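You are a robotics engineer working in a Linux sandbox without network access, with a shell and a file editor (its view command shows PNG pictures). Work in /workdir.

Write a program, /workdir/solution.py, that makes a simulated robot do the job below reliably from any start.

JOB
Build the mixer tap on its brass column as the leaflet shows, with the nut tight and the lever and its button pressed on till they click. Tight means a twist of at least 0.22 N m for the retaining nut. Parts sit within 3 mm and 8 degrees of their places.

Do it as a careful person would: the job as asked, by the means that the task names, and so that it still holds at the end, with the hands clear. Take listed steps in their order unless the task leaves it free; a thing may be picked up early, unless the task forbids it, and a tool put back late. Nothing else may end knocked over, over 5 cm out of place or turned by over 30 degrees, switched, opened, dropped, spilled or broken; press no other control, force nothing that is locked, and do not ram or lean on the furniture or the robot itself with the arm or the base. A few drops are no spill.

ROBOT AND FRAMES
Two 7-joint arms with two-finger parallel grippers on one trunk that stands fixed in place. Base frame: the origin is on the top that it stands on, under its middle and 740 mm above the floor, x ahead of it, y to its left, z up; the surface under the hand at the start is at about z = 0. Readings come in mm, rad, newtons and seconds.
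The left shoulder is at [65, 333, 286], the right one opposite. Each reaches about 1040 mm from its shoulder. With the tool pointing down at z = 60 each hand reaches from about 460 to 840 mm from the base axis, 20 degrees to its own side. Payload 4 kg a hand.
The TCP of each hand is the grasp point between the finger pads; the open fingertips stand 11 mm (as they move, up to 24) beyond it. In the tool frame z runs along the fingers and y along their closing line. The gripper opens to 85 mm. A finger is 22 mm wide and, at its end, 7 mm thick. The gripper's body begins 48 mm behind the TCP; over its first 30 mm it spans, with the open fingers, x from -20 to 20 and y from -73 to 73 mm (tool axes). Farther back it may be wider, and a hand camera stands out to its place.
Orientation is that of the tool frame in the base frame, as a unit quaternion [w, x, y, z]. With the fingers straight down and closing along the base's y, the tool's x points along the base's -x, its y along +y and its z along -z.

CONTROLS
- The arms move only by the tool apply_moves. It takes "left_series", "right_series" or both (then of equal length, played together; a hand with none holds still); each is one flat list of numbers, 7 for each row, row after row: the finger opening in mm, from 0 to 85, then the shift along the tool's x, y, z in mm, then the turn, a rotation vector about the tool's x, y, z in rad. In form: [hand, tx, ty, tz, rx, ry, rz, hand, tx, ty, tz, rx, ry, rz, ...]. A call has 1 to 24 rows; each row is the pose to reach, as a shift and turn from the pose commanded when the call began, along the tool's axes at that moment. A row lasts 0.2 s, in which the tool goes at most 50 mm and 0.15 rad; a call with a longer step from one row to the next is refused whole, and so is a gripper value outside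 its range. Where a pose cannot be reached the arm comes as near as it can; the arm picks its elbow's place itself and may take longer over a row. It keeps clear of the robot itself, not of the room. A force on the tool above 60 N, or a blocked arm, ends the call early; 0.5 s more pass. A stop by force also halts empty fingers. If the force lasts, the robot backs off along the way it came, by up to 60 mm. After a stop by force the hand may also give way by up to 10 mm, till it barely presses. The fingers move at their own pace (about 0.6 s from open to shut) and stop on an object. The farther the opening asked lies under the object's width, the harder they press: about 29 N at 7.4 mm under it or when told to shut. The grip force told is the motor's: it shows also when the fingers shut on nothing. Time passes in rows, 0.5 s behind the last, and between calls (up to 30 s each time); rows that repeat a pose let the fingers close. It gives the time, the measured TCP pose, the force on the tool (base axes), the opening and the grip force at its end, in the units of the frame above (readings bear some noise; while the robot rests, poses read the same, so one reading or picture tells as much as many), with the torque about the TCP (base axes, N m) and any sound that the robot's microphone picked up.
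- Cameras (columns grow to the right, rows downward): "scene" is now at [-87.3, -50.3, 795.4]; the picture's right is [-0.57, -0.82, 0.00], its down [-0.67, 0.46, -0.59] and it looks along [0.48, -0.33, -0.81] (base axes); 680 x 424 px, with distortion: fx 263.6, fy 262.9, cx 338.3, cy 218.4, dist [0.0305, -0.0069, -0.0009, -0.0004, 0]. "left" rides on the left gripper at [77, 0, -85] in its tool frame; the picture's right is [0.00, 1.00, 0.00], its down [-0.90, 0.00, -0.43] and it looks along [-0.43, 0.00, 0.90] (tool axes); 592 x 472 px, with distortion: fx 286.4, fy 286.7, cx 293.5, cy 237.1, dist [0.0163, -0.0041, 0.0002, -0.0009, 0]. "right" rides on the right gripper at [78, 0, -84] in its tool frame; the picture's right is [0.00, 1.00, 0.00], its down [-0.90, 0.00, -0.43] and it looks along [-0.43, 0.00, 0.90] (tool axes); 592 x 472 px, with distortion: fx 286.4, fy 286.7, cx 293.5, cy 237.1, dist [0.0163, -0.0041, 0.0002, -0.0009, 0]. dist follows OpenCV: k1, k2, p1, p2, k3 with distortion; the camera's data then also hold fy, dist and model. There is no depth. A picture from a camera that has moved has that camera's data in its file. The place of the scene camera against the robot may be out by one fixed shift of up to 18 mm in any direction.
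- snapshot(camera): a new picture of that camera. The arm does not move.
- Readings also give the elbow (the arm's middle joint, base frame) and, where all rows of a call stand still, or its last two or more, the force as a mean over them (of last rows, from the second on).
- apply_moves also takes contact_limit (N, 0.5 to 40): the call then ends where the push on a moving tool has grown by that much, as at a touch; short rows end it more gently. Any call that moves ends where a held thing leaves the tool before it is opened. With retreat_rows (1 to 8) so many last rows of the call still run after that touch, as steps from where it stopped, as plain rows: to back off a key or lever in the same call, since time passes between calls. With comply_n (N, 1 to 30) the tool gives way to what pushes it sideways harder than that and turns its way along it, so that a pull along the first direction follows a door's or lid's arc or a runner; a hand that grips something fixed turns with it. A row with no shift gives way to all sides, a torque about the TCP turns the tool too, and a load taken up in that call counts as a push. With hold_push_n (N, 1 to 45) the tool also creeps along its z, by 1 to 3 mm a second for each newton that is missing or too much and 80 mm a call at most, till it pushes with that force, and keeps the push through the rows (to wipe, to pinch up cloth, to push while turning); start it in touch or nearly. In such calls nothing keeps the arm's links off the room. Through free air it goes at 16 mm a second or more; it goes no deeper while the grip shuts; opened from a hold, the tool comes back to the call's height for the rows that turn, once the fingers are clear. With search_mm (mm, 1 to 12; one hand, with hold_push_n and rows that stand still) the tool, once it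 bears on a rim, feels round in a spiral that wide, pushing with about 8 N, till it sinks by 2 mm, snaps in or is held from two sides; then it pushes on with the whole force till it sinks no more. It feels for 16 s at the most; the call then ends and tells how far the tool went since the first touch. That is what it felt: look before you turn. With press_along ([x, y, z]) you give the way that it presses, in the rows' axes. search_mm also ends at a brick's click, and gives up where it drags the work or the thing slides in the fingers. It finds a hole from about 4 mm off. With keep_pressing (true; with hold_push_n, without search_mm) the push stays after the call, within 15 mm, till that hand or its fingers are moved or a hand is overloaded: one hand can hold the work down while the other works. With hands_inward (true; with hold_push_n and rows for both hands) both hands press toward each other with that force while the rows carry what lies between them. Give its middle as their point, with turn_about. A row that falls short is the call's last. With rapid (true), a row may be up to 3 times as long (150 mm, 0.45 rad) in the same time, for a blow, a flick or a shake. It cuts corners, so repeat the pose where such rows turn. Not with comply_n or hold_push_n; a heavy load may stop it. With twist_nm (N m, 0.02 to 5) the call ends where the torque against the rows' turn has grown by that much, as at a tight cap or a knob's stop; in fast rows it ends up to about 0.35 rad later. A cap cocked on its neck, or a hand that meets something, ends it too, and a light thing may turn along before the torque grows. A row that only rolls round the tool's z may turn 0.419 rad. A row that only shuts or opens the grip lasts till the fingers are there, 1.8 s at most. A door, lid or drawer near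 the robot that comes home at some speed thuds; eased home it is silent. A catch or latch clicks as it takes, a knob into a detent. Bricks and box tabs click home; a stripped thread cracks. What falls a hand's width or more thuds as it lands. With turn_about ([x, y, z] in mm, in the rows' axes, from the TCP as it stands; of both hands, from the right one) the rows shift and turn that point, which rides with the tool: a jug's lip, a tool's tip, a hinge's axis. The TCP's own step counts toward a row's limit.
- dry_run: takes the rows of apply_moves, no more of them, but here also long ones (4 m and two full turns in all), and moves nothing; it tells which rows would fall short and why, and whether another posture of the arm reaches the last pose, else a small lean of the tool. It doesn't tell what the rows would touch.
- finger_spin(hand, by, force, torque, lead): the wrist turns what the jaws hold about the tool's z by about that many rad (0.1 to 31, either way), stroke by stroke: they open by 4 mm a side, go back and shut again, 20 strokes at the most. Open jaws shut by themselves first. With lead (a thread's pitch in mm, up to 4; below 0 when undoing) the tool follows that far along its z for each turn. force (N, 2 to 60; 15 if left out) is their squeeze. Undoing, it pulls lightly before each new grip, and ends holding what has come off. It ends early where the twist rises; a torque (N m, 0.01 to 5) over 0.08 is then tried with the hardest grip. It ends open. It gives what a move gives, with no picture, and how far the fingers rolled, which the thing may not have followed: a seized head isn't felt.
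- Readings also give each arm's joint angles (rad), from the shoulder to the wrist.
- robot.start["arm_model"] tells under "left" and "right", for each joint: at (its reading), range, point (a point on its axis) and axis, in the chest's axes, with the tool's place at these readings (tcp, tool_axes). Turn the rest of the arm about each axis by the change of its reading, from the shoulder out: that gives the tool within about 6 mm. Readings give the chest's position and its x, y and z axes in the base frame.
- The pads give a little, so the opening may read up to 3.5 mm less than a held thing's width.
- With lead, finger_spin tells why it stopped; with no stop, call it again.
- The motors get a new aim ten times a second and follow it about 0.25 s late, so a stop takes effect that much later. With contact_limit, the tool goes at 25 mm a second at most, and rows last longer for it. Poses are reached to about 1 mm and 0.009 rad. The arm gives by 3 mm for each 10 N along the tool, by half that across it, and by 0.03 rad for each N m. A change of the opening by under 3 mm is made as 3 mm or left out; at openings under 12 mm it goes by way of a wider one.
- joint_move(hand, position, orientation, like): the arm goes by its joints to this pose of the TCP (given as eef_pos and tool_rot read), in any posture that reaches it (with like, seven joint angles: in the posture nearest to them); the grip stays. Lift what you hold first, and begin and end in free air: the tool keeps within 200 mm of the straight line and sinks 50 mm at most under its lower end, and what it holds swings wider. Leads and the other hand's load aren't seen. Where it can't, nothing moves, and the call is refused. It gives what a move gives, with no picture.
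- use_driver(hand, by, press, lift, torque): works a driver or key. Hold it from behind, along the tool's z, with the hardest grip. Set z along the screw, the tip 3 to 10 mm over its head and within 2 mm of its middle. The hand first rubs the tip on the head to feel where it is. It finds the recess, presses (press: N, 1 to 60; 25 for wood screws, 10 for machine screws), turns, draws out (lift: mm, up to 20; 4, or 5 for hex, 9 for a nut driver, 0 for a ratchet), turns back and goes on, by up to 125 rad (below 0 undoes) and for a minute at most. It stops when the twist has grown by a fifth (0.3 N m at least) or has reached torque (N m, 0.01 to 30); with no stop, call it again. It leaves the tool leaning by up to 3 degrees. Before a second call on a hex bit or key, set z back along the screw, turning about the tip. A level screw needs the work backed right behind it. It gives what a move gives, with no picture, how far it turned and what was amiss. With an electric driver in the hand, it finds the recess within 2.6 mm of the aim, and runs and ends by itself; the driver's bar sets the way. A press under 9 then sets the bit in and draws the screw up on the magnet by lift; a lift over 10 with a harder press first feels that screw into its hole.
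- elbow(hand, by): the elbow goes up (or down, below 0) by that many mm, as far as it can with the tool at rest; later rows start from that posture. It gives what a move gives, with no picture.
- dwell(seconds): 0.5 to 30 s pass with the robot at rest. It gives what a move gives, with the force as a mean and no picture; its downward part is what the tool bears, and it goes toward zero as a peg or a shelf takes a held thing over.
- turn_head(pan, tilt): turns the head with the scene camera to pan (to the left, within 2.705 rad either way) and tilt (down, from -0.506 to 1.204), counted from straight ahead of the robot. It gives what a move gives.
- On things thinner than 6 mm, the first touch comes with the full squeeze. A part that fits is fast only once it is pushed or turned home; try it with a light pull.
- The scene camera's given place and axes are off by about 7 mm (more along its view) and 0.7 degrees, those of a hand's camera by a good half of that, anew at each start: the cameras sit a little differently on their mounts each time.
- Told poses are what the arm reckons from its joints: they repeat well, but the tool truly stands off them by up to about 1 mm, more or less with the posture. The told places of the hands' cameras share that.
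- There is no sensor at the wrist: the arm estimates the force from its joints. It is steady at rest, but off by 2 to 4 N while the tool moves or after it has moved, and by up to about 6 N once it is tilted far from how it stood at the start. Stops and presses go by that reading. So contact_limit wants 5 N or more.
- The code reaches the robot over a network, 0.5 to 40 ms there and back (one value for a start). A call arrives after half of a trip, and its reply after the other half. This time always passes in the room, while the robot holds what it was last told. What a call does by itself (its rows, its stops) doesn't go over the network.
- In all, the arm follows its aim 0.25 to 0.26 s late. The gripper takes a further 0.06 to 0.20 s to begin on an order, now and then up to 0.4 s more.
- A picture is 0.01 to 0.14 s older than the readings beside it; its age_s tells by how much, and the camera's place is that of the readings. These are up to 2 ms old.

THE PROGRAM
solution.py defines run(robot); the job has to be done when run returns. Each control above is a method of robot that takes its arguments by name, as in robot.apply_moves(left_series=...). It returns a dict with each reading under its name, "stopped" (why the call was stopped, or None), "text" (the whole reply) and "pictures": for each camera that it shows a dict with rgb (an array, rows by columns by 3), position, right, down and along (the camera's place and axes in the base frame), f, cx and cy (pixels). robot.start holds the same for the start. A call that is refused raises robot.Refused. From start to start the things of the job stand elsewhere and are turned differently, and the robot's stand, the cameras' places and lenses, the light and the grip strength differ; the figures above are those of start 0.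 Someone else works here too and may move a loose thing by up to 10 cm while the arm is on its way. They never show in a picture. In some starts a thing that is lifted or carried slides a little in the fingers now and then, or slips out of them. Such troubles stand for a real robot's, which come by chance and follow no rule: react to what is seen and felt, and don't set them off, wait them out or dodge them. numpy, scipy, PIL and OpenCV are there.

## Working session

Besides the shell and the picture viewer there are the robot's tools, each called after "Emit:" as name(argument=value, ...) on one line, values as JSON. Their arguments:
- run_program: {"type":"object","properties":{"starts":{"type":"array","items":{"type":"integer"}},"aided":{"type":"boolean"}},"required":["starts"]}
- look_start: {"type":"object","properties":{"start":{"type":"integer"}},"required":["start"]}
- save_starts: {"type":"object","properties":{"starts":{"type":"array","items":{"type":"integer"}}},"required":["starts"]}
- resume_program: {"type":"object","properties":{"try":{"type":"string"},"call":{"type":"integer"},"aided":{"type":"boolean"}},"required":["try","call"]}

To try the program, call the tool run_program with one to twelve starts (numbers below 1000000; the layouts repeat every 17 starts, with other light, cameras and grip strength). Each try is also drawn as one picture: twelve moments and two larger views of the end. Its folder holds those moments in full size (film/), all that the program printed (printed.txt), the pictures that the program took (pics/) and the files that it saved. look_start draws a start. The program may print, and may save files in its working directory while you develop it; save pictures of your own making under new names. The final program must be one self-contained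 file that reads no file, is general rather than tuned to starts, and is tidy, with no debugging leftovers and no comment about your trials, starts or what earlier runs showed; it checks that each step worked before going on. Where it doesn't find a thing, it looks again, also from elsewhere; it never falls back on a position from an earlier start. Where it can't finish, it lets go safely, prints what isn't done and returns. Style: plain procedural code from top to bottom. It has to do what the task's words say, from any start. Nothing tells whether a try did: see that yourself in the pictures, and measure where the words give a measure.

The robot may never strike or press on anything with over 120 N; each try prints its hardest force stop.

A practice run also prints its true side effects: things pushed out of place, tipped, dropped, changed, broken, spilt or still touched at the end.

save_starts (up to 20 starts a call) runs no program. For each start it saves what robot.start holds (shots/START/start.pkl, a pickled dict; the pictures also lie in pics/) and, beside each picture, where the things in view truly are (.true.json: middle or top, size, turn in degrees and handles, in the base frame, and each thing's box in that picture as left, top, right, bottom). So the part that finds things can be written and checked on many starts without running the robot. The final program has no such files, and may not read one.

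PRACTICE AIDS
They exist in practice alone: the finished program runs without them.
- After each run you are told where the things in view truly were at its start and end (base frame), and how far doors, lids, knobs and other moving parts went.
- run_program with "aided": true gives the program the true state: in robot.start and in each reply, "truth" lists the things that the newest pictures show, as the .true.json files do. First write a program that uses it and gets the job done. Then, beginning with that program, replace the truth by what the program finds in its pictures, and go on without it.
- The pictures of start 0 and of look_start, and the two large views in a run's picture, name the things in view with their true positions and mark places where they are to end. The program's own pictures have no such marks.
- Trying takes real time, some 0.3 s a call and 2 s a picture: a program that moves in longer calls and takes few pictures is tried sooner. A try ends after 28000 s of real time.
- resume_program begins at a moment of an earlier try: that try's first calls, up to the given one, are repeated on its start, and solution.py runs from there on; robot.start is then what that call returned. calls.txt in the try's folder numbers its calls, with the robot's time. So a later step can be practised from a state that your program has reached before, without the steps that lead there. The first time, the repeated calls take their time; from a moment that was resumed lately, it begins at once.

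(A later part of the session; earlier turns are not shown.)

```bash
cd /workdir; cat src/e_fit.py src/f_plate.py src/g_parts.py
```

```text
# ---------------------------------------------------------------- fitting outlines to pictures
# An outline is an array with a row for each edge point: the point, the edge's direction, and the change of colour
# (in the layers of shades) that is expected across the edge, from its right side to its left.


def edge_rows(points, directions, change):
    points = np.asarray(points, float)
    change = np.pad(unit(change), (0, 5 - len(change)))
    return np.hstack([points, np.broadcast_to(directions, points.shape), np.tile(change, (len(points), 1))])


def circle(radius, height, change, middle=(0, 0), count=48):
    """A level circle; change is the colour inside it less that outside it."""
    angles = np.arange(count) * 2 * np.pi / count
    cos, sin = np.cos(angles), np.sin(angles)
    points = np.column_stack([middle[0] + radius * cos, middle[1] + radius * sin, np.full(count, height)])
    return edge_rows(points, np.column_stack([-sin, cos, 0 * cos]), change)


def stroke(start, end, change, count=8):
    return edge_rows(np.linspace(start, end, count), unit(np.subtract(end, start)), change)


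def flanks(eye, start, end, radius, change, count=8):
    """The two outer edges of a round bar as the eye sees them; change is the bar's colour less that beside it."""
    start, end = np.array(start, float), np.array(end, float)
    along = unit(end - start)
    toward = eye - start - along * ((eye - start) @ along)
    near = min(radius / max(np.linalg.norm(toward), 1e-9), 1.0)
    toward = unit(toward + 1e-9)
    forth, aside = radius * near * toward, radius * np.sqrt(1 - near ** 2) * np.cross(along, toward)
    return np.vstack([stroke(start + forth + aside, end + forth + aside, change, count),
                      stroke(end + forth - aside, start + forth - aside, change, count)])


def drum(eye, radius, low, high, change):
    """The silhouette of a cylinder about the z axis."""
    top, bottom = circle(radius, high, change), circle(radius, low, change)
    near = top[:, :2] @ eye[:2] > radius ** 2
    rows = [top[near != (eye[2] > high)], bottom[near != (eye[2] < low)]]
    count = int(np.hypot(*eye[:2]) / np.linalg.norm(eye) * (high - low) / 2.5)
    if near.any() and count > 1:
        rows.append(flanks(eye, (0, 0, low), (0, 0, high), radius, change, count))
    return np.vstack(rows)


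def behind(points, eye, radius, low, high):
    """Which points an upright cylinder about the z axis hides from the eye."""
    along = eye - points
    rise = np.where(np.abs(along[:, 2]) < 1e-6, 1e-6, along[:, 2])
    enter, leave = np.sort([(low - points[:, 2]) / rise, (high - points[:, 2]) / rise], axis=0)
    enter, leave = np.maximum(enter, 0), np.minimum(leave, 1)
    nearest = -np.sum(points[:, :2] * along[:, :2], axis=1) / np.maximum(np.sum(along[:, :2] ** 2, axis=1), 1e-9)
    gap = np.linalg.norm(points[:, :2] + along[:, :2] * np.clip(nearest, enter, leave)[:, None], axis=1)
    return (leave > enter + 1e-6) & (gap < radius)


@lru_cache(7)
def shades(view):
    """The picture, scaled so that the bench reads 1 in every colour, with two more layers: how grey and how blue it is."""
    _, red, blue = colours(view).transpose(2, 0, 1)
    grey = np.clip(red / 0.17, 0, 1) * np.clip((blue + 0.2) / 0.15, 0, 1) * np.clip((0.42 - red) / 0.12, 0, 1)
    level, red, blue = view["bench"]
    bench = np.exp(level - (red + blue) / 3 + np.float32([red, 0, blue]))
    layers = np.dstack([(view["rgb"] + np.float32(6)) / bench, 0.5 * grey, 0.5 * likeness(view, BLUE)])
    return cv2.GaussianBlur(layers, (0, 0), 0.8)


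def left_of(pixels, ahead):
    """Unit vectors across an edge in the picture, toward its left side."""
    along = ahead - pixels
    along /= np.maximum(np.linalg.norm(along, axis=-1, keepdims=True), 1e-9)
    return np.stack([along[..., 1], -along[..., 0]], axis=-1)


def find_edges(view, pixels, normals, change, reach):
    """For each edge point, the offset along its normal of the best edge within reach, and that edge's strength."""
    offsets = np.arange(-reach - 1.5, reach + 1.6, 0.5)
    profile = sample(shades(view), pixels[:, None] + normals[:, None] * offsets[None, :, None])
    strength = np.maximum(np.sum((profile[:, 4:] - profile[:, :-4]) * change[:, None], axis=-1), 0)
    offsets = offsets[2:-2]
    is_top = (strength[:, 1:-1] >= strength[:, :-2]) & (strength[:, 1:-1] > strength[:, 2:])
    liking = np.sqrt(strength[:, 1:-1]) * is_top * np.exp(-0.5 * (offsets[1:-1] / reach) ** 2)
    rows, best = np.arange(len(pixels)), liking.argmax(axis=1) + 1
    before, top, after = strength[rows, best - 1], strength[rows, best], strength[rows, best + 1]
    fraction = np.clip(0.5 * (after - before) / np.maximum(2 * top - before - after, 1e-6), -0.5, 0.5)
    return offsets[best] + 0.5 * fraction, top * (liking.max(axis=1) > 0)


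def fit(views, outline, placed, guess, reaches, prior=None):
    """Fits numbers so that an outline lies on the edges in the pictures.

    placed(numbers, view) gives the outline's position and axes and the camera's mount; outline(eye) gives the edges
    seen from a place in the outline's own frame. Returns the numbers and the share of edge points that were met.
    """
    numbers = np.array(guess, float)

    def pixels_of(values, view, points):
        position, axes, mount = placed(values, view)
        return project(view, position + points @ axes.T, mount)

    def misses(values):
        parts = [weight * np.sum((pixels_of(values, view, points) - found) * normals, axis=1)
                 for view, points, found, normals, weight in edges]
        return np.concatenate(parts)

    for reach in reaches:
        edges = []
        for view in views:
            position, axes, mount = placed(numbers, view)
            rows = outline(axes.T @ (camera_pose(view, mount)[0] - position))
            rows = rows[in_sight(view, position + rows[:, :3] @ axes.T)]
            if len(rows):
                pixels = pixels_of(numbers, view, rows[:, :3])
                normals = left_of(pixels, pixels_of(numbers, view, rows[:, :3] + 0.1 * rows[:, 3:6]))
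                offsets, strength = find_edges(view, pixels, normals, rows[:, 6:], reach)
                weight = np.clip((strength - 0.04) / 0.12, 0, 1)
                edges.append((view, rows[:, :3], pixels + normals * offsets[:, None], normals, weight))
        if sum(len(edge[1]) for edge in edges) < 12:
            return numbers, 0.0
        for _ in range(4):
            miss = misses(numbers)
            trust = 1 / (1 + (miss / max(0.4, reach / 4)) ** 2)
            slope = np.column_stack([(misses(numbers + 1e-4 * step) - miss) / 1e-4 for step in np.eye(len(numbers))])
            stiffness = 1e-6 + (0 if prior is None else 1 / np.square(prior)) * np.ones(len(numbers))
            numbers -= np.linalg.solve(slope.T @ (trust[:, None] * slope) + np.diag(stiffness),
                                       slope.T @ (trust * miss) + stiffness * (numbers - guess))
    weight = np.concatenate([edge[4] for edge in edges])
    state['dbg_edges'], state['dbg_miss'] = edges, misses(numbers) #DBG
    return numbers, float(np.mean((np.abs(misses(numbers)) < 0.9 * weight) & (weight > 0.2)))


# ---------------------------------------------------------------- the plate with the column

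PLATE_TOP, DOT_SPAN = 20.0, 54.0


def shifted(image, x, y, pitch):
    """A map of the bench, read x and y mm farther on."""
    return np.roll(image, (-round(x / pitch), -round(y / pitch)), (0, 1))


def spot_plate(view):
    """Score (up to 3), middle and yaw of the best red dot, blue dot and dark triangle on wood."""
    points = ground((150, 620), (-1000, 700), 2.5, PLATE_TOP)
    flat = sample(colours(view), project(view, points)) * in_sight(view, points)[..., None]
    inner = cv2.GaussianBlur(flat, (0, 0), 1.5)
    around = np.median([shifted(inner, *(16 * heading(a)[:2]), 2.5) for a in np.arange(10) * np.pi / 5], axis=0)
    spots = inner - around
    on_wood = (around[..., 1] > 0.22) & (around[..., 2] < -0.08)
    wood = ((inner[..., 1] > 0.22) & (inner[..., 2] < -0.08)).astype(np.float32)
    marks = [spots[..., 1] / 0.45, np.minimum(spots[..., 2] / 0.5, -spots[..., 1] / 0.2), -spots[..., 0] / 0.3]
    marks = [cv2.GaussianBlur(cv2.dilate(np.clip(mark * on_wood, 0, 1), np.ones((3, 3), np.uint8)), (0, 0), 0.7)
             for mark in marks]
    best = (0.0, None, None)
    for yaw in np.radians(np.arange(-180, 180, 3)):
        frame = turn(yaw * UP)[:2, :2]
        score = sum(shifted(mark, *(frame @ at), 2.5)
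                    for mark, at in zip(marks, ([0, DOT_SPAN], [0, -DOT_SPAN], [-42, 0])))
        score *= sum(shifted(wood, *(frame @ [x, y]), 2.5) for x in (-28, 28) for y in (-62, -40, 40, 62)) / 8
        if score.max() > best[0]:
            best = (float(score.max()), points[np.unravel_index(score.argmax(), score.shape)], float(yaw))
    return best



def plate_outline(eye):
    """The dots, the triangle and the screws, in the plate's frame."""
    corners = [(-51.45, 0, 0), (-37.56, -7.2, 0), (-37.56, 7.2, 0)]
    rows = [circle(8.75, 0, (0, -1, -0.2), (0, DOT_SPAN), 24), circle(8.75, 0, (-1, -0.3, 0.8), (0, -DOT_SPAN), 24)]
    rows += [stroke(corners[i], corners[i - 2], (-1, -0.6, -0.2))[2:-2] for i in range(3)]
    rows += [circle(3.66, 0.7, (0, 0.4, 1), (x, y), 12) for x in (-48, 48) for y in (-68, 68)]
    rows = np.vstack(rows)
    return rows[~behind(rows[:, :3], eye, 25, 0, 82)]


def fit_plate(views, middle, yaw, mount):
    """The plate's middle and yaw, the camera's mount, and the share of the marks' edges that were met."""
    def placed(numbers, view):
        return np.array([numbers[0], numbers[1], PLATE_TOP]), turn(numbers[2] * UP), numbers[3:]

    numbers, met = fit(views, plate_outline, placed, [middle[0], middle[1], yaw, *mount],
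                       (12, 8, 5, 3, 2), [300, 300, 30, 15, 15, 15, 0.06, 0.06, 0.06])
    return np.array([numbers[0], numbers[1], 0.0]), numbers[2], numbers[3:], met


# ---------------------------------------------------------------- the parts
# A part's frame has its origin under the middle of its round body, z up its axis and x toward its tube, lug or handle.
# tint: the ranges of its redness, blueness and perhaps brightness; face: inner radius, outer radius and height of its top face;
# grip: its width between the fingers, and how high over its underside the fingertips stay.

GREY, BRASS, RED = ((0.1, 0.38), (-0.17, 0.3), (-0.75, 9)), ((0.11, 0.48), (-3, -0.06)), ((0.62, 3), (-1, 0.6))
BLUE, TEAL = ((-3, 0.15), (0.38, 2)), ((-3, -0.13), (0.03, 0.6))
PARTS = {
    "foot ring": dict(tint=GREY, face=(22.7, 28, 11), radius=28.5, height=12, grip=(57, 1.5)),
    "glide ring": dict(tint=GREY, face=(22.5, 28, 7.5), radius=28, height=8, grip=(56, 1.5)),
    "spout": dict(tint=GREY, face=(22.7, 27.3, 42), radius=26.5, height=42, grip=(21, None)),
    "cartridge": dict(tint=BLUE, face=(0, 20, 22), radius=17.5, height=70, grip=(9, 49)),
    "nut": dict(tint=BRASS, face=(0, 25, 26), radius=25.5, height=30, grip=(51, 8)),
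    "limiter ring": dict(tint=RED, face=(12, 16.5, 8), radius=16.5, height=9, grip=(33, 1.5)),
    "dome": dict(tint=GREY, face=(18.4, 26, 42), radius=29, height=43, grip=(58, 12)),
    "lever": dict(tint=GREY, face=(0, 20, 28), radius=21, height=28, grip=(42, 6)),
    "button": dict(tint=TEAL, face=(0, 9, 13), radius=9, height=15, grip=(18, 5)),
}
KEYED = ("spout", "cartridge", "lever")
LIGHTER, DARKER, GREYER, BLUER = (1, 0.5, 1, 2), (-1, -0.5, -1, -2), (0, 0, 0, 1), (0, 0, 0, 0, 1)
TUBE = np.array([[40, 0, 25.0], [140, 0, 63.0]])
SPOUT_TIP = 0.23                # how far the spout tips forward when it stands on the bench
HANDLE = np.array([[30, 0, 23.5], [88, 0, 32.5]])


def outline_of(name, eye, keyed=True):
    """The edges of a part that can be seen from a place in its own frame."""
    if name == "foot ring":
        rows = [circle(22.7, 10.9, DARKER), circle(27.7, 11.3, LIGHTER)]
    elif name == "glide ring":
        rows = [circle(22.5, 7.2, DARKER), circle(28.3, 7.6, LIGHTER)]
    elif name == "spout":
        rows = [flanks(eye, *TUBE, 9, GREYER, 20)]
        if eye[2] > 42 + 0.5 * np.hypot(*eye[:2]):
            rows += [circle(22.5, 42, np.negative(GREYER)), circle(26.7, 42, GREYER)]
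        else:
            rows += [drum(eye, 26, 0, 42, GREYER), flanks(eye, (161, 0, 31), (161, 0, 54), 10, GREYER, 8)]
    elif name == "cartridge":
        stem = [(4.3, -4.3, 69.6), (4.3, 4.3, 69.6), (-4.3, 4.3, 69.6), (-4.3, -4.3, 69.6)]
        lug = [(18, -3, 30), (21.4, -3, 30), (21.4, 3, 30), (18, 3, 30)]
        body, neck = drum(eye, 17.5, 0, 35.5, BLUER), drum(eye, 11.6, 35.5, 46.5, np.negative(BLUER))
        rows = [body[~behind(body[:, :3], eye, 13, 35, 47) & ~behind(body[:, :3], eye, 7, 35, 70)],
                neck[behind(neck[:, :3], 2 * neck[:, :3].mean(axis=0) - eye, 17, 0, 35.5) & ~behind(neck[:, :3], eye, 7, 35, 70)]]
        if keyed:
            lug = np.vstack([stroke(lug[i], lug[i + 1], LIGHTER, 5)[1:-1] for i in range(3)])
            rows += [lug[~behind(lug[:, :3], eye, 17, 0, 35)]] + [stroke(stem[i - 1], stem[i], LIGHTER, 5)[1:-1] for i in range(4)]
    elif name == "nut":
        rows = [circle(12.4, 29.4, (-1, -0.7, 0)), circle(25.5, 29.5, (1, 0.3, -0.3))]
    elif name == "limiter ring":
        rows = [circle(11.9, 7.8, (-1, 0.3, 0)), circle(16.9, 8, (1, -0.3, -0.2))]
    elif name == "dome":
        rows = [circle(18.4, 43, DARKER), circle(27.4, 38.9, LIGHTER)]
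    elif name == "lever":
        rows = [circle(5.8, 28, DARKER, count=24), circle(20.5, 27.3, (1, 0, 1), count=36),
                stroke(HANDLE[0] - [0, 9.1, 0], HANDLE[1] - [0, 8.3, 0], (0.4, 0.2, 0.4, 2), 16),
                stroke(HANDLE[1] + [0, 8.3, 0], HANDLE[0] + [0, 9.1, 0], (0.4, 0.2, 0.4, 2), 16)]
    else:
        rows = [drum(eye, 9.1, 5.5, 13.5, (-1, 0.3, 0.7))]
    return np.vstack(rows)


@lru_cache(3)
def likeness(view, tint):
    """Per pixel, from 0 to 1: how well its colour matches a tint."""
    light, red, blue = colours(view).transpose(2, 0, 1)
    inside = [np.minimum(value - low, high - value) / blur + 0.5
              for value, (low, high), blur in zip((red, blue - 0.2 * light, light), tint, (0.08, 0.12, 0.3))]
    return np.clip(inside, 0, 1).prod(axis=0)


def spot(view, tint, face, x_range, y_range):
    """Scores (up to 1) and places of the round faces of this colour and size that the view shows."""
    inner, outer, height = face
    points = ground(x_range, y_range, 2.0, height)
    seen = in_sight(view, points)
    flat = sample(likeness(view, tint), project(view, points)) * seen
    x, y = np.meshgrid(*[np.arange(-40, 41, 2.0)] * 2, indexing="ij")
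    radius, sector = np.hypot(x, y), np.floor(np.arctan2(y, x) / np.pi * 2 + 0.5) % 4

    def mean(image, mask):
        return cv2.filter2D(image, -1, (mask / mask.sum()).astype(np.float32), borderType=cv2.BORDER_CONSTANT)

    band = (radius >= inner) & (radius <= outer)
    arcs = np.array([mean(flat, band & (sector == k)) for k in range(4)])
    beside = mean(flat, (radius > outer + 4) & (radius < outer + 11))
    if inner:
        beside = np.maximum(beside, mean(flat, radius < inner - 3))
    score = (arcs.mean(axis=0) + arcs.min(axis=0)) / 2 - beside
    score *= mean(seen.astype(np.float32), radius < outer + 6) > 0.9
    return [(float(score[index]), points[index] * [1, 1, 0]) for index in peaks(score, 8, 0.15)[:8]]
```

```bash
cd /workdir; cat src/h_room.py src/i_find.py
```

```text
# ---------------------------------------------------------------- keeping clear of things
# A block is a rounded box: middle, axes, half sizes and radius. The hand and what it holds are a set of balls.

LOOSE_TOP = 100.0               # nothing that lies about on the bench is taller
LEAFLET_LEAN = 0.49


def bar(start, end, radius):
    along = np.subtract(end, start)
    axes = turn(bearing(along) * UP) @ turn([0, -np.arctan2(along[2], np.hypot(*along[:2])), 0])
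    return np.add(start, end) / 2, axes, np.array([np.linalg.norm(along) / 2, 0, 0]), radius


def leaflet_block(foot, yaw, half_width):
    axes = turn(yaw * UP) @ turn([0, LEAFLET_LEAN, 0])
    return foot + axes @ [40, 0, 150], axes, np.array([40, half_width, 150]), 0.0


def blocks(with_tap=True):
    """The robot's own posts, the walls, the plate and the leaflet, and the tap as far as it is built."""
    found = [bar(shoulder(hand) * [1, 1, 0], shoulder(hand), 52) for hand in HANDS] + [bar([0, 0, 0], [0, 0, 750], 48)]
    if "plate" in state:
        middle, front = state["plate"], state["front"]
        found += [(middle, front, np.array([59, 78, PLATE_TOP]), 0.0), state["leaflet"],
                  (middle + front @ [-850, 0, 0], front, np.array([500, 2000, 2000]), 0.0),
                  (middle + front @ [0, 1080, 0], front, np.array([2000, 500, 2000]), 0.0)]
        if "spout" in state["built"]:
            found += [bar(middle + front @ [40, 0, 65], middle + front @ [156, 0, 108], 11),
                      bar(middle + front @ [160, 0, 80], middle + front @ [160.1, 0, 104], 12)]
        if with_tap:
            found.append((middle, front, np.array([12, 12, state["top"] - 10]), 16.0))
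            if "lever" in state["built"]:
                found.append(bar(middle + front @ [20, 0, 160], middle + front @ [90, 0, 168], 10))
    return found


def gaps(points, with_tap=True):
    """How far each point is from the nearest block."""
    least = np.full(points.shape[:-1], 999.0)
    for middle, axes, half, radius in blocks(with_tap):
        beyond = np.abs((points - middle) @ axes) - half
        gap = np.linalg.norm(np.maximum(beyond, 0), axis=-1) + np.minimum(beyond.max(axis=-1), 0)
        least = np.minimum(least, gap - radius)
    return least


def hand_balls(opening):
    """Middles (tool frame) and radii."""
    gap, tip = opening / 2, fingertip(opening)
    finger = [(x, gap + y, tip - z, radius) for x in (-7, 7) for y, z, radius in ((3.5, 4, 4), (4, 16, 5), (6, 30, 6))]
    finger += [(0, gap + 12, tip - 50, 14), (0, gap / 2 + 32, -55, 20), (72, 25, -105, 22)]
    body = [(0, 0, -110, 42), (0, 0, -170, 48), (0, 0, -240, 50), (0, 0, -310, 55)]
    return np.array([(x, side * y, z, radius) for x, y, z, radius in finger for side in (-1, 1)] + body)


def part_balls(name, frame):
    """Middles and radii for a part in this pose."""
    radius, height = PARTS[name]["radius"], PARTS[name]["height"]
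    small = min(radius, height / 2)
    balls = [(*((radius - small) * heading(angle)[:2]), z, small)
             for angle in np.arange(8) * np.pi / 4 for z in (small, height - small)]
    if name == "spout":
        balls += [(x, 0, 10 + 0.38 * x, 11) for x in range(40, 161, 12)] + [(160, 0, 42, 12)]
    if name == "lever":
        balls += [(x, 0, 16 + 0.15 * x, 8) for x in range(26, 91, 8)]
    balls = np.array(balls)
    return np.column_stack([balls_at(balls, [frame])[0], balls[:, 3]])


def balls_at(balls, poses):
    """Where the balls' middles are at each of these poses."""
    return np.array([position + balls[:, :3] @ axes.T for position, axes in poses])


def clearance(balls, poses, with_tap=True):
    return float((gaps(balls_at(balls, poses), with_tap) - balls[:, 3]).min())


def travel(hand, position, axes, opening=None):
    """Goes to a pose over all that is in the way; by the joints where the tool's own way is not open."""
    end = (np.asarray(position, float), axes)
    other = HANDS[hand == "left"]
    if not state["parked"][other]:
        park(other)
    state["parked"][hand] = False
    balls = hand_balls(max(state["opening"][hand], opening or 0))
    if state["held"] and state["held"]["hand"] == hand:
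        balls = np.vstack([balls, part_balls(state["held"]["name"], state["held"]["pose"])])
    start, poses = pose(hand), None
    for height in range(110, 400, 15):
        over = [(place + UP * max(height - place[2], 0), tool) for place, tool in (start, end)]
        across = over[:1] + swing(hand, *over)
        if (balls_at(balls, across)[..., 2] - balls[:, 3]).min() > LOOSE_TOP:
            if clearance(balls, across) > min(12, clearance(balls, [over[0]]) - 1, clearance(balls, [over[1]]) - 1, 400 - height):
                poses = line(start, over[0]) + across[1:] + line(over[1], end)
                break
    if poses is None or not in_reach(hand, poses):
        over = [(place + UP * max(350 - place[2], 0), tool) for place, tool in (start, end)]
        dbg('joint move', hand, np.round(end[0])) #DBG
        if not in_reach(hand, line(start, over[0])):
            over[0] = (start[0] + UP * max(230 - start[0][2], 0), start[1])
        go(hand, line(start, over[0]))
        reposture(hand, *(over[1] if posture(hand, *over[1]) is not None else (end[0] + UP * max(250 - end[0][2], 0), axes)))
        poses = line(pose(hand), end)
        if not in_reach(hand, poses):
            raise Trouble("the %s arm cannot come down at %s" % (hand, np.round(end[0])))
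    go(hand, poses, opening)


def go(hand, poses, opening=None):
    stop = follow(hand, poses, opening)
    if stop:
        raise Trouble("the %s arm was stopped on its way: %s" % (hand, stop))


def park(hand):
    """Lifts the hand clear of everything, in front of its shoulder, with the elbow up."""
    state["parked"] = dict.fromkeys(HANDS, True)
    tool = (shoulder(hand) * [1, 1, 0] + [330, 0, 330], down(0))
    travel(hand, *tool, None if state["held"] else 85)
    if abs(joints(hand)[2]) > 0.8:
        dbg('untwist', hand, np.round(joints(hand), 1)) #DBG
        reposture(hand, *tool)
    state["parked"][hand] = True


def strain(hand, position, axes):
    """A cost for awkward poses: an arm that is long, folded or upright, a wrist rolled far, a reach across or back."""
    reach = position - WRIST * axes[:, 2] - shoulder(hand)
    span, roll = np.linalg.norm(reach), abs(wrap(bearing(axes[:, 0]) - bearing(reach)))
    if not 256 < span < 712:
        return np.inf
    upper_arm = np.arccos(reach[2] / span) - np.arccos((UPPER_ARM ** 2 + span ** 2 - FOREARM ** 2) / (2 * UPPER_ARM * span))
    across = position[1] * (1 if hand == "right" else -1)
    return (max(span - 560, 0) / 80 + max(285 - span, 0) / 30 + 15 * max(0.1 - upper_arm, 0) + 0.15 * roll
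            + 4 * max(roll - 2.3, 0) + max(across, 0) / 150 + 5 * max(abs(bearing(reach)) - 1.45, 0))


# ---------------------------------------------------------------- looking round

def in_the_open(eye, points):
    """Which points the eye sees past the robot's posts, the plate, the tap and the leaflet."""
    parts = np.linspace(0.03, 1, 24).reshape((-1,) + (1,) * points.ndim)
    return gaps(points + parts * (eye - points)).min(axis=0) > 0


def in_frame(tool, points, margin):
    """Which points a hand's camera has in its picture, over the fingers and with this margin, with the tool in this pose."""
    up, aside, along = ((points - tool[0] - tool[1] @ CAMERA_PLACE) @ tool[1] @ turn([0, -CAMERA_TILT, 0])).T
    return (np.abs(aside) < along - margin) & (up < 0.8 * along - margin) & (up > margin - 0.15 * along)


def good_for_looking(hand, tool):
    balls = hand_balls(85)
    return (strain(hand, *tool) < 6 and (balls_at(balls, [tool])[..., 2] - balls[:, 3]).min() > LOOSE_TOP
            and clearance(balls, [tool]) > 20 and posture(hand, *tool) is not None)


def vantages(points, distance):
    """Hands and poses from which a camera looks down on these points from about this far, the best first."""
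    options = []
    for hand, yaw, lean, row, far in product(state["column"], np.arange(16) * np.pi / 8, (-0.5, -0.3, -0.12, 0, 0.2, 0.45),
                                             (-0.46, -0.33, -0.1), (1, 1.3)):
        axes = down(yaw, lean)
        ray = axes @ turn([0, -CAMERA_TILT - np.arctan(row), 0]) @ UP
        eye = points.mean(axis=0) * [1, 1, 0] - ray * distance * far
        tool = (eye - axes @ CAMERA_PLACE, axes)
        cost = (6 * np.arccos(-ray[2]) + 0.5 * abs(lean) + 4 * (far - 1) + abs(row + 0.33) + strain(hand, *tool)
                + 0.1 * np.linalg.norm(rotvec(pose(hand)[1].T @ axes)) + 0.3 * state["parked"][hand])
        if cost < 14:
            cost += sum(3 for other in state["poor eyes"] if np.linalg.norm(other - eye) < 60)
            cost += 25 * (1 - in_the_open(eye, points).mean()) + 10 * (1 - in_frame(tool, points, 22).mean())
            options.append((cost, hand, tool))
    return ((hand, tool) for _, hand, tool in sorted(options, key=lambda option: option[0]) if good_for_looking(hand, tool))


def look_from(hand, tool):
    """A picture from this pose, or None if the arm cannot get there."""
    try:
        if abs(joints(hand)[2]) > 1.3:
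            park(hand)
        travel(hand, *tool, 85)
    except Trouble as trouble:
        print("Looking from elsewhere, since %s." % trouble)
        return None
    return look(hand)


def look_at(points, distance):
    """A picture of these points from a hand's camera, or None if no arm can give one."""
    for hand, tool in islice(vantages(points, distance), 5):
        view = look_from(hand, tool)
        if view:
            return view
    return None


def bench_area():
    return (-80, state["plate"][0] + 240), (state["plate"][1] - 580, state["plate"][1] + 600)


def survey(height):
    """Takes new pictures with the hands at this height, till all of the bench has been seen from well above."""
    points = ground(*bench_area(), 30, 10).reshape(-1, 3)
    points = points[gaps(points) > 15]
    options = []
    for hand, azimuth, radius, roll, lean in product(state["column"], np.linspace(-1.4, 1.4, 9), (220, 320, 420),
                                                     (-2.1, -1, 0, 1, 2.1), (-0.3, 0, 0.3)):
        tool = (shoulder(hand) * [1, 1, 0] + radius * heading(azimuth) + height * UP, down(azimuth + roll, lean))
        if strain(hand, *tool) < 1.5 and good_for_looking(hand, tool):
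            eye = tool[0] + tool[1] @ CAMERA_PLACE
            steep = np.clip(2.2 - 1.6 * np.linalg.norm((points - eye)[:, :2], axis=1) / eye[2], 0, 1)
            options.append((hand, azimuth, tool, in_frame(tool, points, 50) * steep * in_the_open(eye, points)))
    seen, chosen = np.zeros(len(points)), []
    while options:
        best = max(options, key=lambda option: np.maximum(option[3] - seen, 0).sum())
        if np.maximum(best[3] - seen, 0).sum() < 8:
            break
        seen = np.maximum(seen, best[3])
        chosen.append(best)
    views = [look_from(hand, tool) for hand, _, tool, _ in sorted(chosen, key=lambda option: option[:2])]
    state["views"], state["doubts"] = [view for view in views if view], []


def bare(view):
    """Per pixel, 0 or 1: whether it shows the bench itself."""
    if "bare" not in view:
        red, blue = colours(view)[..., 1], colours(view)[..., 2]
        mask = (red > -0.2) & (red < 0.09) & (blue > -0.35) & (blue < 0.12)
        view["bare"] = cv2.erode(cv2.medianBlur(mask.astype(np.uint8), 3), np.ones((3, 3), np.uint8))
    return view["bare"]


def seen_empty(views, points):
    """Which points some view sees the bench through."""
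    return np.any([in_sight(view, points) & (sample(bare(view), project(view, points)) > 0.5) for view in views], axis=0)


def find_leaflet(views):
    """The block of the leaflet that stands behind the plate."""
    best = (-np.inf, None)
    local = ground((30, 280), (-420, 420), 4, 0)
    for yaw in bearing(-state["front"][:, 0]) + np.arange(-0.2, 0.21, 0.025):
        points = state["plate"] + local @ turn(yaw * UP).T
        filled = 1 - seen_empty(views, points).astype(np.float32)
        wide, short = cv2.blur(filled, (105, 5)), cv2.blur(filled, (9, 5))
        score = shifted(wide, 12, 0, 4) - shifted(wide, -12, 0, 4)
        score -= (shifted(short, 12, 235, 4) + shifted(short, 12, -235, 4)) / 4
        score[:7], score[-6:], score[:, :65], score[:, -65:] = -1, -1, -1, -1
        if score.max() > best[0]:
            best = (score.max(), leaflet_block(points[np.unravel_index(score.argmax(), score.shape)], yaw, 215))
    return best[1]


def clutter(views, middle, own=None):
    """A function that tells how far balls near this place are from whatever lies there; own balls do not count."""
    levels = np.arange(3, LOOSE_TOP, 7)
    points = ground((middle[0] - 150, middle[0] + 150), (middle[1] - 150, middle[1] + 150), 3, 0)
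    others = np.ones(points.shape[:2], bool)
    for ball in [] if own is None else own:
        others &= np.linalg.norm(points[..., :2] - ball[:2], axis=-1) > ball[3] + 4
    filled = np.array([others & ~seen_empty(views, points + level * UP) for level in levels])
    filled = np.logical_or.accumulate(filled[::-1])[::-1]
    room = 3 * np.minimum([cv2.distanceTransform(1 - layer.astype(np.uint8), cv2.DIST_L2, 5) for layer in filled], 99)
    state['dbg_filled'] = filled #DBG

    def gap(middles, radii):
        cell = np.clip(np.round((middles[..., :2] - points[0, 0, :2]) / 3).astype(int), 0, 99)
        level = np.round((middles[..., 2] - 0.7 * radii - 6) / 7).astype(int)
        found = room[np.clip(level, 0, len(levels) - 1), cell[..., 0], cell[..., 1]] - radii
        return np.where(level < len(levels), np.minimum(found, 99), 99)

    return gap


# ---------------------------------------------------------------- finding a part

def faces(name):
    """The round faces by which a part shows on the bench, each with the ways in which it may then lie."""
    if name != "spout":
        return [(PARTS[name]["face"], [(np.zeros(3), np.eye(3))])]
    tipped = turn([0, SPOUT_TIP, 0])
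    sides = [turn([0, 0.12, 0]) @ turn([side * 1.42, 0, 0]) for side in (1, -1)]
    return [((22.7, 27.3, 48), [(UP * z - tipped @ (42 * UP), tipped) for z in (47, 52)]),
            ((0, 25, 33), [(UP * 29 - axes @ (21 * UP), axes) for axes in sides])]


def pointing(name, view, position, axes):
    """How well the view shows the part's tube, handle or lug where this pose has it."""
    if name == "cartridge":
        points = np.array([[radius * heading(angle) + 29 * UP for radius in (19, 20, 21)] for angle in (-0.06, 0.06, -0.36, 0.36)])
        eye = axes.T @ (camera_pose(view)[0] - position)
        if any(behind(points[:2, 2], eye, *body).any() for body in ((17.5, 0, 36), (13, 0, 47), (7, 0, 70))):
            return 0.0
        grey = sample(likeness(view, GREY), project(view, position + points @ axes.T))
        return float(grey[:2].mean(axis=0).max() - grey[2:].mean(axis=1).max())
    inside = np.linspace(*(TUBE if name == "spout" else HANDLE), 12)
    across = axes.T @ unit(np.cross(UP, axes @ (inside[-1] - inside[0])))
    values = []
    for points in (inside, np.vstack([inside + 18 * across, inside - 18 * across])):
        points = position + points @ axes.T
        values.append(sample(likeness(view, GREY), project(view, points))[in_sight(view, points)])
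    if len(values[0]) < 6 or not len(values[1]):
        return 0.0
    return float((values[0].mean() + np.percentile(values[0], 15)) / 2 - values[1].mean())


def measure(name, views, position, axes, freedom, reaches=(6, 4, 2), frame=np.eye(3)):
    """Fits a part's pose; freedom is how far it may shift and turn along the frame's axes. Adds the share met."""
    def placed(numbers, view):
        return position + frame @ numbers[:3], turn(frame @ numbers[3:]) @ axes, None

    numbers, met = fit(views, lambda eye: outline_of(name, eye), placed, np.zeros(6), reaches, freedom)
    return (*placed(numbers, None)[:2], met)


def lying_freedom(name):
    if name == "spout":
        return [30, 30, 2, 0.02, 0.02, 0.3]
    return [30, 30, 0.1, 1e-4, 1e-4, 0.3 if name in KEYED else 1e-4]


def sightings(name, view, x_range, y_range):
    """Score, position and axes for each place in this view that looks like the part."""
    found = []
    for face, lies in faces(name):
        for score, place in spot(view, PARTS[name]["tint"], face, x_range, y_range):
            if gaps(place + (PLATE_TOP + 12) * UP) < 8 or not in_the_open(camera_pose(view)[0], place + 45 * UP):
                continue
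            if name == "cartridge":
                place = fit([view], lambda eye: outline_of(name, eye, False), lambda numbers, _: (numbers, np.eye(3), None),
                            place, (12, 8, 5, 3), [30, 30, 0.01])[0]
            fits = []
            for shift, axes in lies:
                poses = [(place + turn(yaw * UP) @ shift, turn(yaw * UP) @ axes)
                         for yaw in np.arange(120 if name in KEYED else 1) * np.pi / 60]
                marks = [pointing(name, view, *each) if name in KEYED else score for each in poses]
                reaches = (8, 5, 3, 2) if name == "spout" else (5, 3, 2)
                position, axes, met = measure(name, [view], *poses[np.argmax(marks)], lying_freedom(name), reaches)
                fits.append((np.sqrt(score * max(*marks, 0.1)) * met, position, axes))
            found.append(max(fits, key=lambda each: each[0]))
    return sorted(found, key=lambda each: -each[0])


def leads(name):
    """Where the pictures so far show the part, the likeliest first, but for places that have been ruled out."""
    found = []
    for view in state["views"]:
        if name not in view:
            view[name] = sightings(name, view, *bench_area())
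        found += [each for each in view[name] if each[0] > 0.1 and not ruled_out(name, each[1])]
    return sorted(found, key=lambda each: -each[0])


def doubt(name, position, weight=1.0):
    """Notes that the part (with None: any part) does not seem to lie here; doubts that add up to 1 rule the place out."""
    state["doubts"].append((name, position, weight))


def ruled_out(name, position):
    return sum(weight for other, place, weight in state["doubts"]
               if other in (name, None) and np.hypot(*(position - place)[:2]) < 22) >= 1


def landmarks(name, frame):
    """Points of a part in this pose that a camera has to see to measure it."""
    _, outer, height = PARTS[name]["face"]
    points = [(outer + 5) * heading(angle) + height * UP for angle in np.arange(12) * np.pi / 6] + [height * UP]
    if name in ("spout", "lever"):
        points += list(np.linspace(*(TUBE if name == "spout" else HANDLE), 8))
    if name == "spout":
        points += [(172, 0, 45), (161, 0, 28), (0, 0, 0)]
    return frame[0] + np.array(points) @ frame[1].T


def inspect(name, position, axes):
    """Looks straight down at a place. Gives the pose of the part that lies there and the view, or None."""
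    for _ in range(3):
        view = look_at(landmarks(name, (position, axes)), 310 if name == "spout" else 210)
        if view is None:
            return None
        tag('inspect', name) #DBG
        state["views"].append(view)
        found = sightings(name, view, *[(middle - 160, middle + 160) for middle in position[:2]])
        found = [each for each in found if each[0] > (0.15 if name == "spout" else 0.25) and not ruled_out(name, each[1])]
        dbg(' inspect', name, np.round(position), [f'{s:.2f} {np.round(p[:2])}' for s, p, _ in found]) #DBG
        if not found:
            state["poor eyes"].append(camera_pose(view)[0])
            return None
        _, place, axes = max(found, key=lambda each: each[0] - np.linalg.norm(each[1] - position) / 400)
        if np.hypot(*(place - position)[:2]) < 20:
            return (place, axes), view
        position = place
    return None


def locate(name):
    """The pose of a loose part and a view of it; the bench is looked over anew if need be."""
    last = state.pop("last seen", None)
    found = last and inspect(name, *last)
    if found:
        return found
    for height in (300, 250, None):
        for _ in range(5):
            known = leads(name)
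            if not known:
                break
            found = inspect(name, *known[0][1:])
            if found:
                return found
            doubt(name, known[0][1])
        if height:
            survey(height)
    raise Trouble("the %s was not found" % name)


def band_width(view, middle):
    """How wide the light band of a ring looks, whose top face has its middle here."""
    radii = np.arange(17, 34, 0.25)
    spokes = middle + np.array([np.outer(radii, heading(angle)) for angle in np.arange(48) * np.pi / 24])
    slope = np.gradient(sample(shades(view), project(view, spokes))[..., :4] @ unit(LIGHTER), axis=1)
    widths = radii[slope.argmin(axis=1)] - radii[slope.argmax(axis=1)]
    return np.where(in_sight(view, spokes).all(axis=1), widths, 5.8).mean()


def footness(views, position):
    """Above zero for the foot ring, which is tall and narrow and mirrors the bench, and below it for a matt glide ring."""
    rims = np.vstack([circle(22.6, 0, DARKER), circle(28, 0, LIGHTER)])
    middle, _ = fit(views, lambda eye: rims, lambda numbers, view: (numbers, np.eye(3), None), position + 9.3 * UP, (6, 3, 2))
    toward = bearing(camera_pose(views[-1])[0] - middle)
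    wall = [middle - 22.6 * heading(toward + angle) - 4 * UP for angle in np.linspace(-0.7, 0.7, 15)]
    redness = np.median(sample(colours(views[-1]), project(views[-1], wall))[:, 1])
    signs = [middle[2] - 9.7, (0.01 - redness) / 0.05] + [(5.82 - band_width(view, middle)) / 0.3 for view in views]
    dbg(' footness', np.round(signs, 1), round(np.clip(signs, -2, 2).sum(), 1)) #DBG
    return float(np.clip(signs, -2, 2).sum())
```

```bash
cd /workdir; cat src/j_grasp.py src/k_handle.py
```

```text
# ---------------------------------------------------------------- choosing a grip

HOVER = 75.0                    # how far from its grip the hand stops to look again


def grips(name):
    """Tool poses in the part's frame that hold it well, each with a cost."""
    width, low = PARTS[name]["grip"]
    found = []
    if name == "spout":
        along = unit(TUBE[1] - TUBE[0])
        for far, roll, lean, yaw in product((20, 35, 50, 65), np.arange(-1.2, 1.21, 0.2), (-0.2, 0, 0.2, 0.4, 0.6), (np.pi, 0)):
            axes = turn(along * roll) @ turn([0, -lean, 0]) @ down(yaw)
            position = TUBE[0] + along * far - axes[:, 2] * (fingertip(width) - 13)
            up, _, ahead = (np.array([-27, 0, 42]) - position - axes @ CAMERA_PLACE) @ axes @ turn([0, -CAMERA_TILT, 0])
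            found.append((abs(far - 25) / 25 + 6 * (yaw == 0) + 2 * (up > 0.8 * ahead), (position, axes)))
        return found
    yaws = {"cartridge": np.arange(4) * np.pi / 2,
            "lever": np.add.outer([0, np.pi], np.arange(-0.5, 0.6, 0.25)).ravel()}.get(name, np.arange(24) * np.pi / 12)
    for yaw, lean in product(yaws, np.arange(-0.8, 0.81, 0.1)):
        axes, aside = down(yaw, lean), np.clip(15 * lean, -6, 6)
        tips = UP * (low + (11 - abs(aside)) * abs(np.sin(lean))) - axes[:, 0] * aside
        found.append((abs(np.sin(yaw)) * (name == "lever"), (tips - axes[:, 2] * fingertip(width), axes)))
    return found


def approach_opening(name):
    return PARTS[name]["grip"][0] + (16.0 if name == "spout" else 12.0)


def way_cost(hand, way, balls, with_tap):
    """What it costs for the tool to come along these poses, from the last to the first: in strain, tilt and nearness."""
    cost = strain(hand, *way[0]) + 0.5 * min(strain(hand, *way[-1]), 20) + 4 * np.arccos(np.clip(-way[0][1][2, 2], -1, 1))
    if not np.isfinite(cost) or (balls_at(balls, way[:1])[0, :, 2] - balls[:, 3]).min() < 0:
        return np.inf
    room = clearance(balls, way, with_tap)
    return cost + max(14 - room, 0) / 3 if room > 1 else np.inf


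def can_follow(hand, way):
    angles = [posture(hand, *tool) for tool in (way[0], way[-1])]
    return all(each is not None and abs(each[6]) < 2.9 for each in angles)


def choose_grip(name, lying, goals, rise):
    """The cheapest hand, grip and goal, or None. The part is to come down to one of its goals from rise over it."""
    gap = clutter(state["views"], lying[0], part_balls(name, lying))
    balls = hand_balls(approach_opening(name))
    options = []
    for hand, (cost, grip) in product(goals, grips(name)):
        way = [backed(compose(lying, grip), distance) for distance in (0, 20, 45, HOVER)]
        way += [raised(way[-1], height) for height in (30, 70)]
        cost += way_cost(hand, way, balls, True)
        if np.isfinite(cost):
            room = gap(balls_at(balls, way), balls[:, 3]).min(axis=0)
            cost += np.clip(8 - room, 0, 20).sum() / 25 + np.clip(8 - room.min(), 0, 12) / 3
            cost += max(8 - clearance(part_balls(name, inverse(grip)), way[1:]), 0)
            cost += 5 * (1 - in_the_open(way[3][0] + way[3][1] @ CAMERA_PLACE, landmarks(name, lying)).mean())
            cost += sum(6 for other, tool in state["bad grips"] if other == hand and alike(tool, way[0]))
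            options.append((cost, hand, grip, way))
    best = (np.inf, None)
    for cost, hand, grip, way in sorted(options, key=lambda option: option[0]):
        if cost > best[0]:
            break
        ways = [([raised(compose(goal, grip), part * rise) for part in (0, 0.3, 1)], goal) for goal in goals[hand]]
        ends = [(cost + way_cost(hand, end, balls, False), end, goal) for end, goal in ways]
        for total, end, goal in sorted(ends, key=lambda each: each[0])[:3]:
            if total < best[0] and can_follow(hand, way) and can_follow(hand, end):
                best = (total, (hand, grip, goal))
    state['dbg_cost'] = best[0] #DBG
    return best[1]


def alike(one, other):
    return np.linalg.norm(one[0] - other[0]) < 12 and np.linalg.norm(rotvec(one[1].T @ other[1])) < 0.45


def seats(name, height):
    """For each hand, the poses that the part may have on the column."""
    yaws = [0] if name in KEYED else np.arange(16) * np.pi / 8
    return {hand: [(column + height * UP, turn(yaw * UP) @ state["front"]) for yaw in yaws]
            for hand, column in state["column"].items()}


def spout_gap(balls):
    """How far these balls lie, seen from above, from the line that the tube of the mounted spout takes."""
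    x, y, _ = ((balls[:, :3] - state["plate"]) @ state["front"]).T
    return (np.hypot(x - np.clip(x, 40, 161), y) - balls[:, 3]).min()


def free_places(name):
    """For each hand, poses in which the part can stand on a bare piece of the bench, handy for the next grip."""
    points = ground((150, 480), (state["plate"][1] - 480, state["plate"][1] + 480), 10, 4)
    bare_bench = seen_empty(state["views"], points) & (gaps(points + 70 * UP) > 30) & (gaps(points) > 5)
    room = 10 * cv2.distanceTransform(np.pad(bare_bench, 1).astype(np.uint8), cv2.DIST_L2, 5)[1:-1, 1:-1]
    # A spout that is let go half rolled over falls upright.
    tilts = [turn([0, SPOUT_TIP, 0]) @ turn([roll, 0, 0]) for roll in (-0.5, 0, 0.5)] if name == "spout" else [np.eye(3)]
    places = {hand: [] for hand in state["column"]}
    for hand, yaw in product(places, np.arange(12) * np.pi / 6):
        options = []
        for place in points[::3, ::3][room[::3, ::3] > 35] * [1, 1, 0]:
            balls = part_balls(name, (place, turn(yaw * UP)))
            cells = np.clip(np.round((balls[:, :2] - points[0, 0, :2]) / 10).astype(int), 0, np.array(room.shape) - 1)
            spare = (room[cells[:, 0], cells[:, 1]] - balls[:, 3]).min()
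            toward = shoulder(hand) - place
            awry = abs(wrap(yaw - bearing(toward))) * (name in KEYED)
            if spare > 12 and awry < 2.1 and (name == "spout" or spout_gap(balls) > 55):
                options.append((abs(np.hypot(*toward[:2]) - 340) / 40 + max(50 - spare, 0) / 10, place))
        if options:
            _, place = min(options, key=lambda option: option[0])
            places[hand] += [(place + UP * 26 * np.hypot(*tilt[2, :2]), turn(yaw * UP) @ tilt) for tilt in tilts]
    return places


# ---------------------------------------------------------------- handling a part
# A hold is the part's pose in the tool's frame.

def hub_outline(eye):
    """The top face of the spout's hub, and its lower opening as it is seen through it."""
    opening = circle(23.3, 0, (0.3, 0.5, 1), count=96)
    through = opening[:, :2] + (eye[:2] - opening[:, :2]) * 42 / eye[2]
    return np.vstack([circle(22.5, 42, np.negative(GREYER)), circle(26.7, 42, GREYER), opening[np.hypot(*through.T) < 21]])


def slid(hold, numbers):
    """The spout's hold after it has slid forward and up, tipped between the pads and spun about its tube."""
    ahead = unit(np.cross([0, 1, 0], hold[1][:, 2]))
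    shift = numbers[0] * ahead + numbers[1] * np.cross(ahead, [0, 1, 0])
    tip, spin = turn([0, numbers[2], 0]), turn(numbers[3] * unit(TUBE[1] - TUBE[0]))
    pads = UP * (fingertip(PARTS["spout"]["grip"][0]) - 13)
    return compose((pads + shift - tip @ pads, tip), compose(hold, (TUBE[0] - spin @ TUBE[0], spin)))


def sight_hub():
    """The spout's hold as a picture of its hub shows it; unchanged if the hub cannot be made out."""
    hold, view = state["held"]["pose"], look(state["held"]["hand"])
    tag('held', 'spout') #DBG
    numbers, met = fit([view], hub_outline, lambda values, _: (*compose(view["tool"], slid(hold, values)), None),
                       np.zeros(4), (20, 12, 8, 5, 3, 2, 2), (5, 5, 0.15, 0.15))
    dbg('  hub', np.round(numbers[:2], 1), np.round(np.degrees(numbers[2:]), 1), round(met, 2)) #DBG
    return slid(hold, numbers) if met > 0.25 else hold


def come_to(name, hand, grip, lying, view):
    """Brings the open fingers round the part, looking once more on the way. Gives the part's pose."""
    travel(hand, *backed(compose(lying, grip), HOVER), approach_opening(name))
    hover = look(hand)
    tag('hover', name) #DBG
    state["views"].append(hover)
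    position, axes, met = measure(name, [hover], *lying, lying_freedom(name))
    dbg(' hover', np.round(position - lying[0], 1), round(met, 2)) #DBG
    least, farthest = (0.18, 10) if name == "spout" else (0.3, 6)
    if met < least or np.linalg.norm(position - lying[0]) > farthest:
        doubt(name, lying[0], 0.5)
        raise Trouble("the %s is no longer where it was" % name)
    if name in ("foot ring", "glide ring") and (footness([view, hover], position) > 0) != (name == "foot ring"):
        doubt(name, state.pop("last seen")[0])
        raise Trouble("that ring is not the %s" % name)
    lying = measure(name, [view, hover], position, axes, lying_freedom(name), (3, 2))[:2]
    truth_lying(name, lying) #DBG
    tool = compose(lying, grip)
    stop = follow(hand, line(pose(hand), backed(tool, 45)) + line(backed(tool, 45), tool, 4), contact_limit=7)
    if stop and np.linalg.norm(pose(hand)[0] - tool[0]) > (5 if name == "spout" else 2):
        state["bad grips"].append((hand, tool))
        raise Trouble("a finger met something beside the %s" % name)
    if not stop:
        settle(hand, *tool)
    return lying


def take(name, hand, grip, lying):
    """Shuts the fingers on the part and lifts it."""
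    width = set_opening(hand, 0)
    tool = pose(hand)
    dbg(' shut', width) #DBG
    if abs(width - PARTS[name]["grip"][0]) > 4:
        set_opening(hand, approach_opening(name))
        state["bad grips"].append((hand, tool))
        raise Trouble("the fingers did not close on the %s as they should" % name)
    hold = inverse(grip)
    hold = (hold[0] - tool[1].T @ (tool[0] - compose(lying, grip)[0]) * [1, 0, 1], hold[1])
    state["held"] = {"hand": hand, "name": name, "pose": hold}
    truth_hold() #DBG
    doubt(None, lying[0])
    go(hand, line(tool, backed(tool, 20), 7) + line(backed(tool, 20), backed(tool, HOVER), 20))


def pick_up(name, goals, rise):
    """Finds the part and takes it so that it can go to one of the goals. Gives that goal."""
    for _ in range(3):
        lying, view = locate(name)
        state["last seen"] = lying
        choice = choose_grip(name, lying, goals, rise) if lying[1][2, 2] > 0.7 else None
        direct = choice is not None
        choice = choice or choose_grip(name, lying, free_places(name), 100)
        if choice is None:
            doubt(name, state.pop("last seen")[0])
            raise Trouble("no hand can take the %s where it lies" % name)
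        hand, grip, goal = choice
        dbg(' plan', hand, direct, round(state['dbg_cost'], 1), 'tilt', round(float(np.arccos(min(1, -compose(lying, grip)[1][2, 2]))), 2), np.round(grip[0])) #DBG
        take(name, hand, grip, come_to(name, hand, grip, lying, view))
        if direct:
            return goal
        set_down(goal)
    raise Trouble("the %s cannot be taken the right way round" % name)


def holding_at(goal, height=0.0):
    """The tool's pose with the held part this high over a goal."""
    return compose(raised(goal, height), inverse(state["held"]["pose"]))


def carried():
    """The pose of the held part."""
    return compose(pose(state["held"]["hand"]), state["held"]["pose"])


def height_over(goal):
    return carried()[0][2] - goal[0][2]


def lost():
    """Whether the fingers no longer hold the part."""
    held = state["held"]
    return abs(state["reply"][held["hand"] + "_width"] - PARTS[held["name"]]["grip"][0]) > 4


def lower(goal, height, force=7):
    """Lowers the held part slowly to this height over a goal. Gives whether it met something on the way."""
    stop = follow(state["held"]["hand"], line(holding_at(goal, height_over(goal)), holding_at(goal, height), 1.7),
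                  contact_limit=force)
    if lost():
        raise Trouble("the %s slipped out" % state["held"]["name"])
    return bool(stop)


def feel(reach):
    """Presses the held part, which bears on an edge, straight down and lets it feel round for the way in."""
    hand = state["held"]["hand"]
    tool = pose(hand)
    reply = call("apply_moves", **series(hand, tool, [tool] * 4, 0), hold_push_n=10, search_mm=reach, press_along=(-tool[1][2]).tolist())
    dbg('  feel', np.round(pose(hand)[0] - tool[0], 1), str(reply['stopped'])[:90]) #DBG
    if lost():
        raise Trouble("the %s slipped out" % state["held"]["name"])


def rise(hand, height):
    """Lifts the fingertips, and the underside of what they hold, to this height."""
    tool = pose(hand)
    climb = height + fingertip(state["opening"][hand]) + 8 - tool[0][2]
    if state["held"] and state["held"]["hand"] == hand:
        climb = max(climb, height - carried()[0][2])
    if climb > 0:
        clear = raised(tool, min(climb, 15))
        go(hand, line(tool, clear, 8) + line(clear, raised(tool, climb), 25))


def let_go(height):
    """Opens the fingers and lifts their tips to this height."""
    hand, name = state["held"]["hand"], state["held"]["name"]
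    set_opening(hand, approach_opening(name))
    state["held"] = None
    if name == "spout":
        go(hand, line(pose(hand), backed(pose(hand), 40), 8))
    rise(hand, height)


def set_down(goal):
    """Stands the held part on the bench."""
    hand = state["held"]["hand"]
    travel(hand, *holding_at(goal, 70))
    go(hand, line(pose(hand), holding_at(goal, 35)))
    lower(goal, -15)
    state["last seen"] = (carried()[0] * [1, 1, 0] + goal[0] * UP, goal[1])
    state["doubts"] = [each for each in state["doubts"] if np.linalg.norm(each[1] - goal[0]) > 60]
    let_go(LOOSE_TOP)
```

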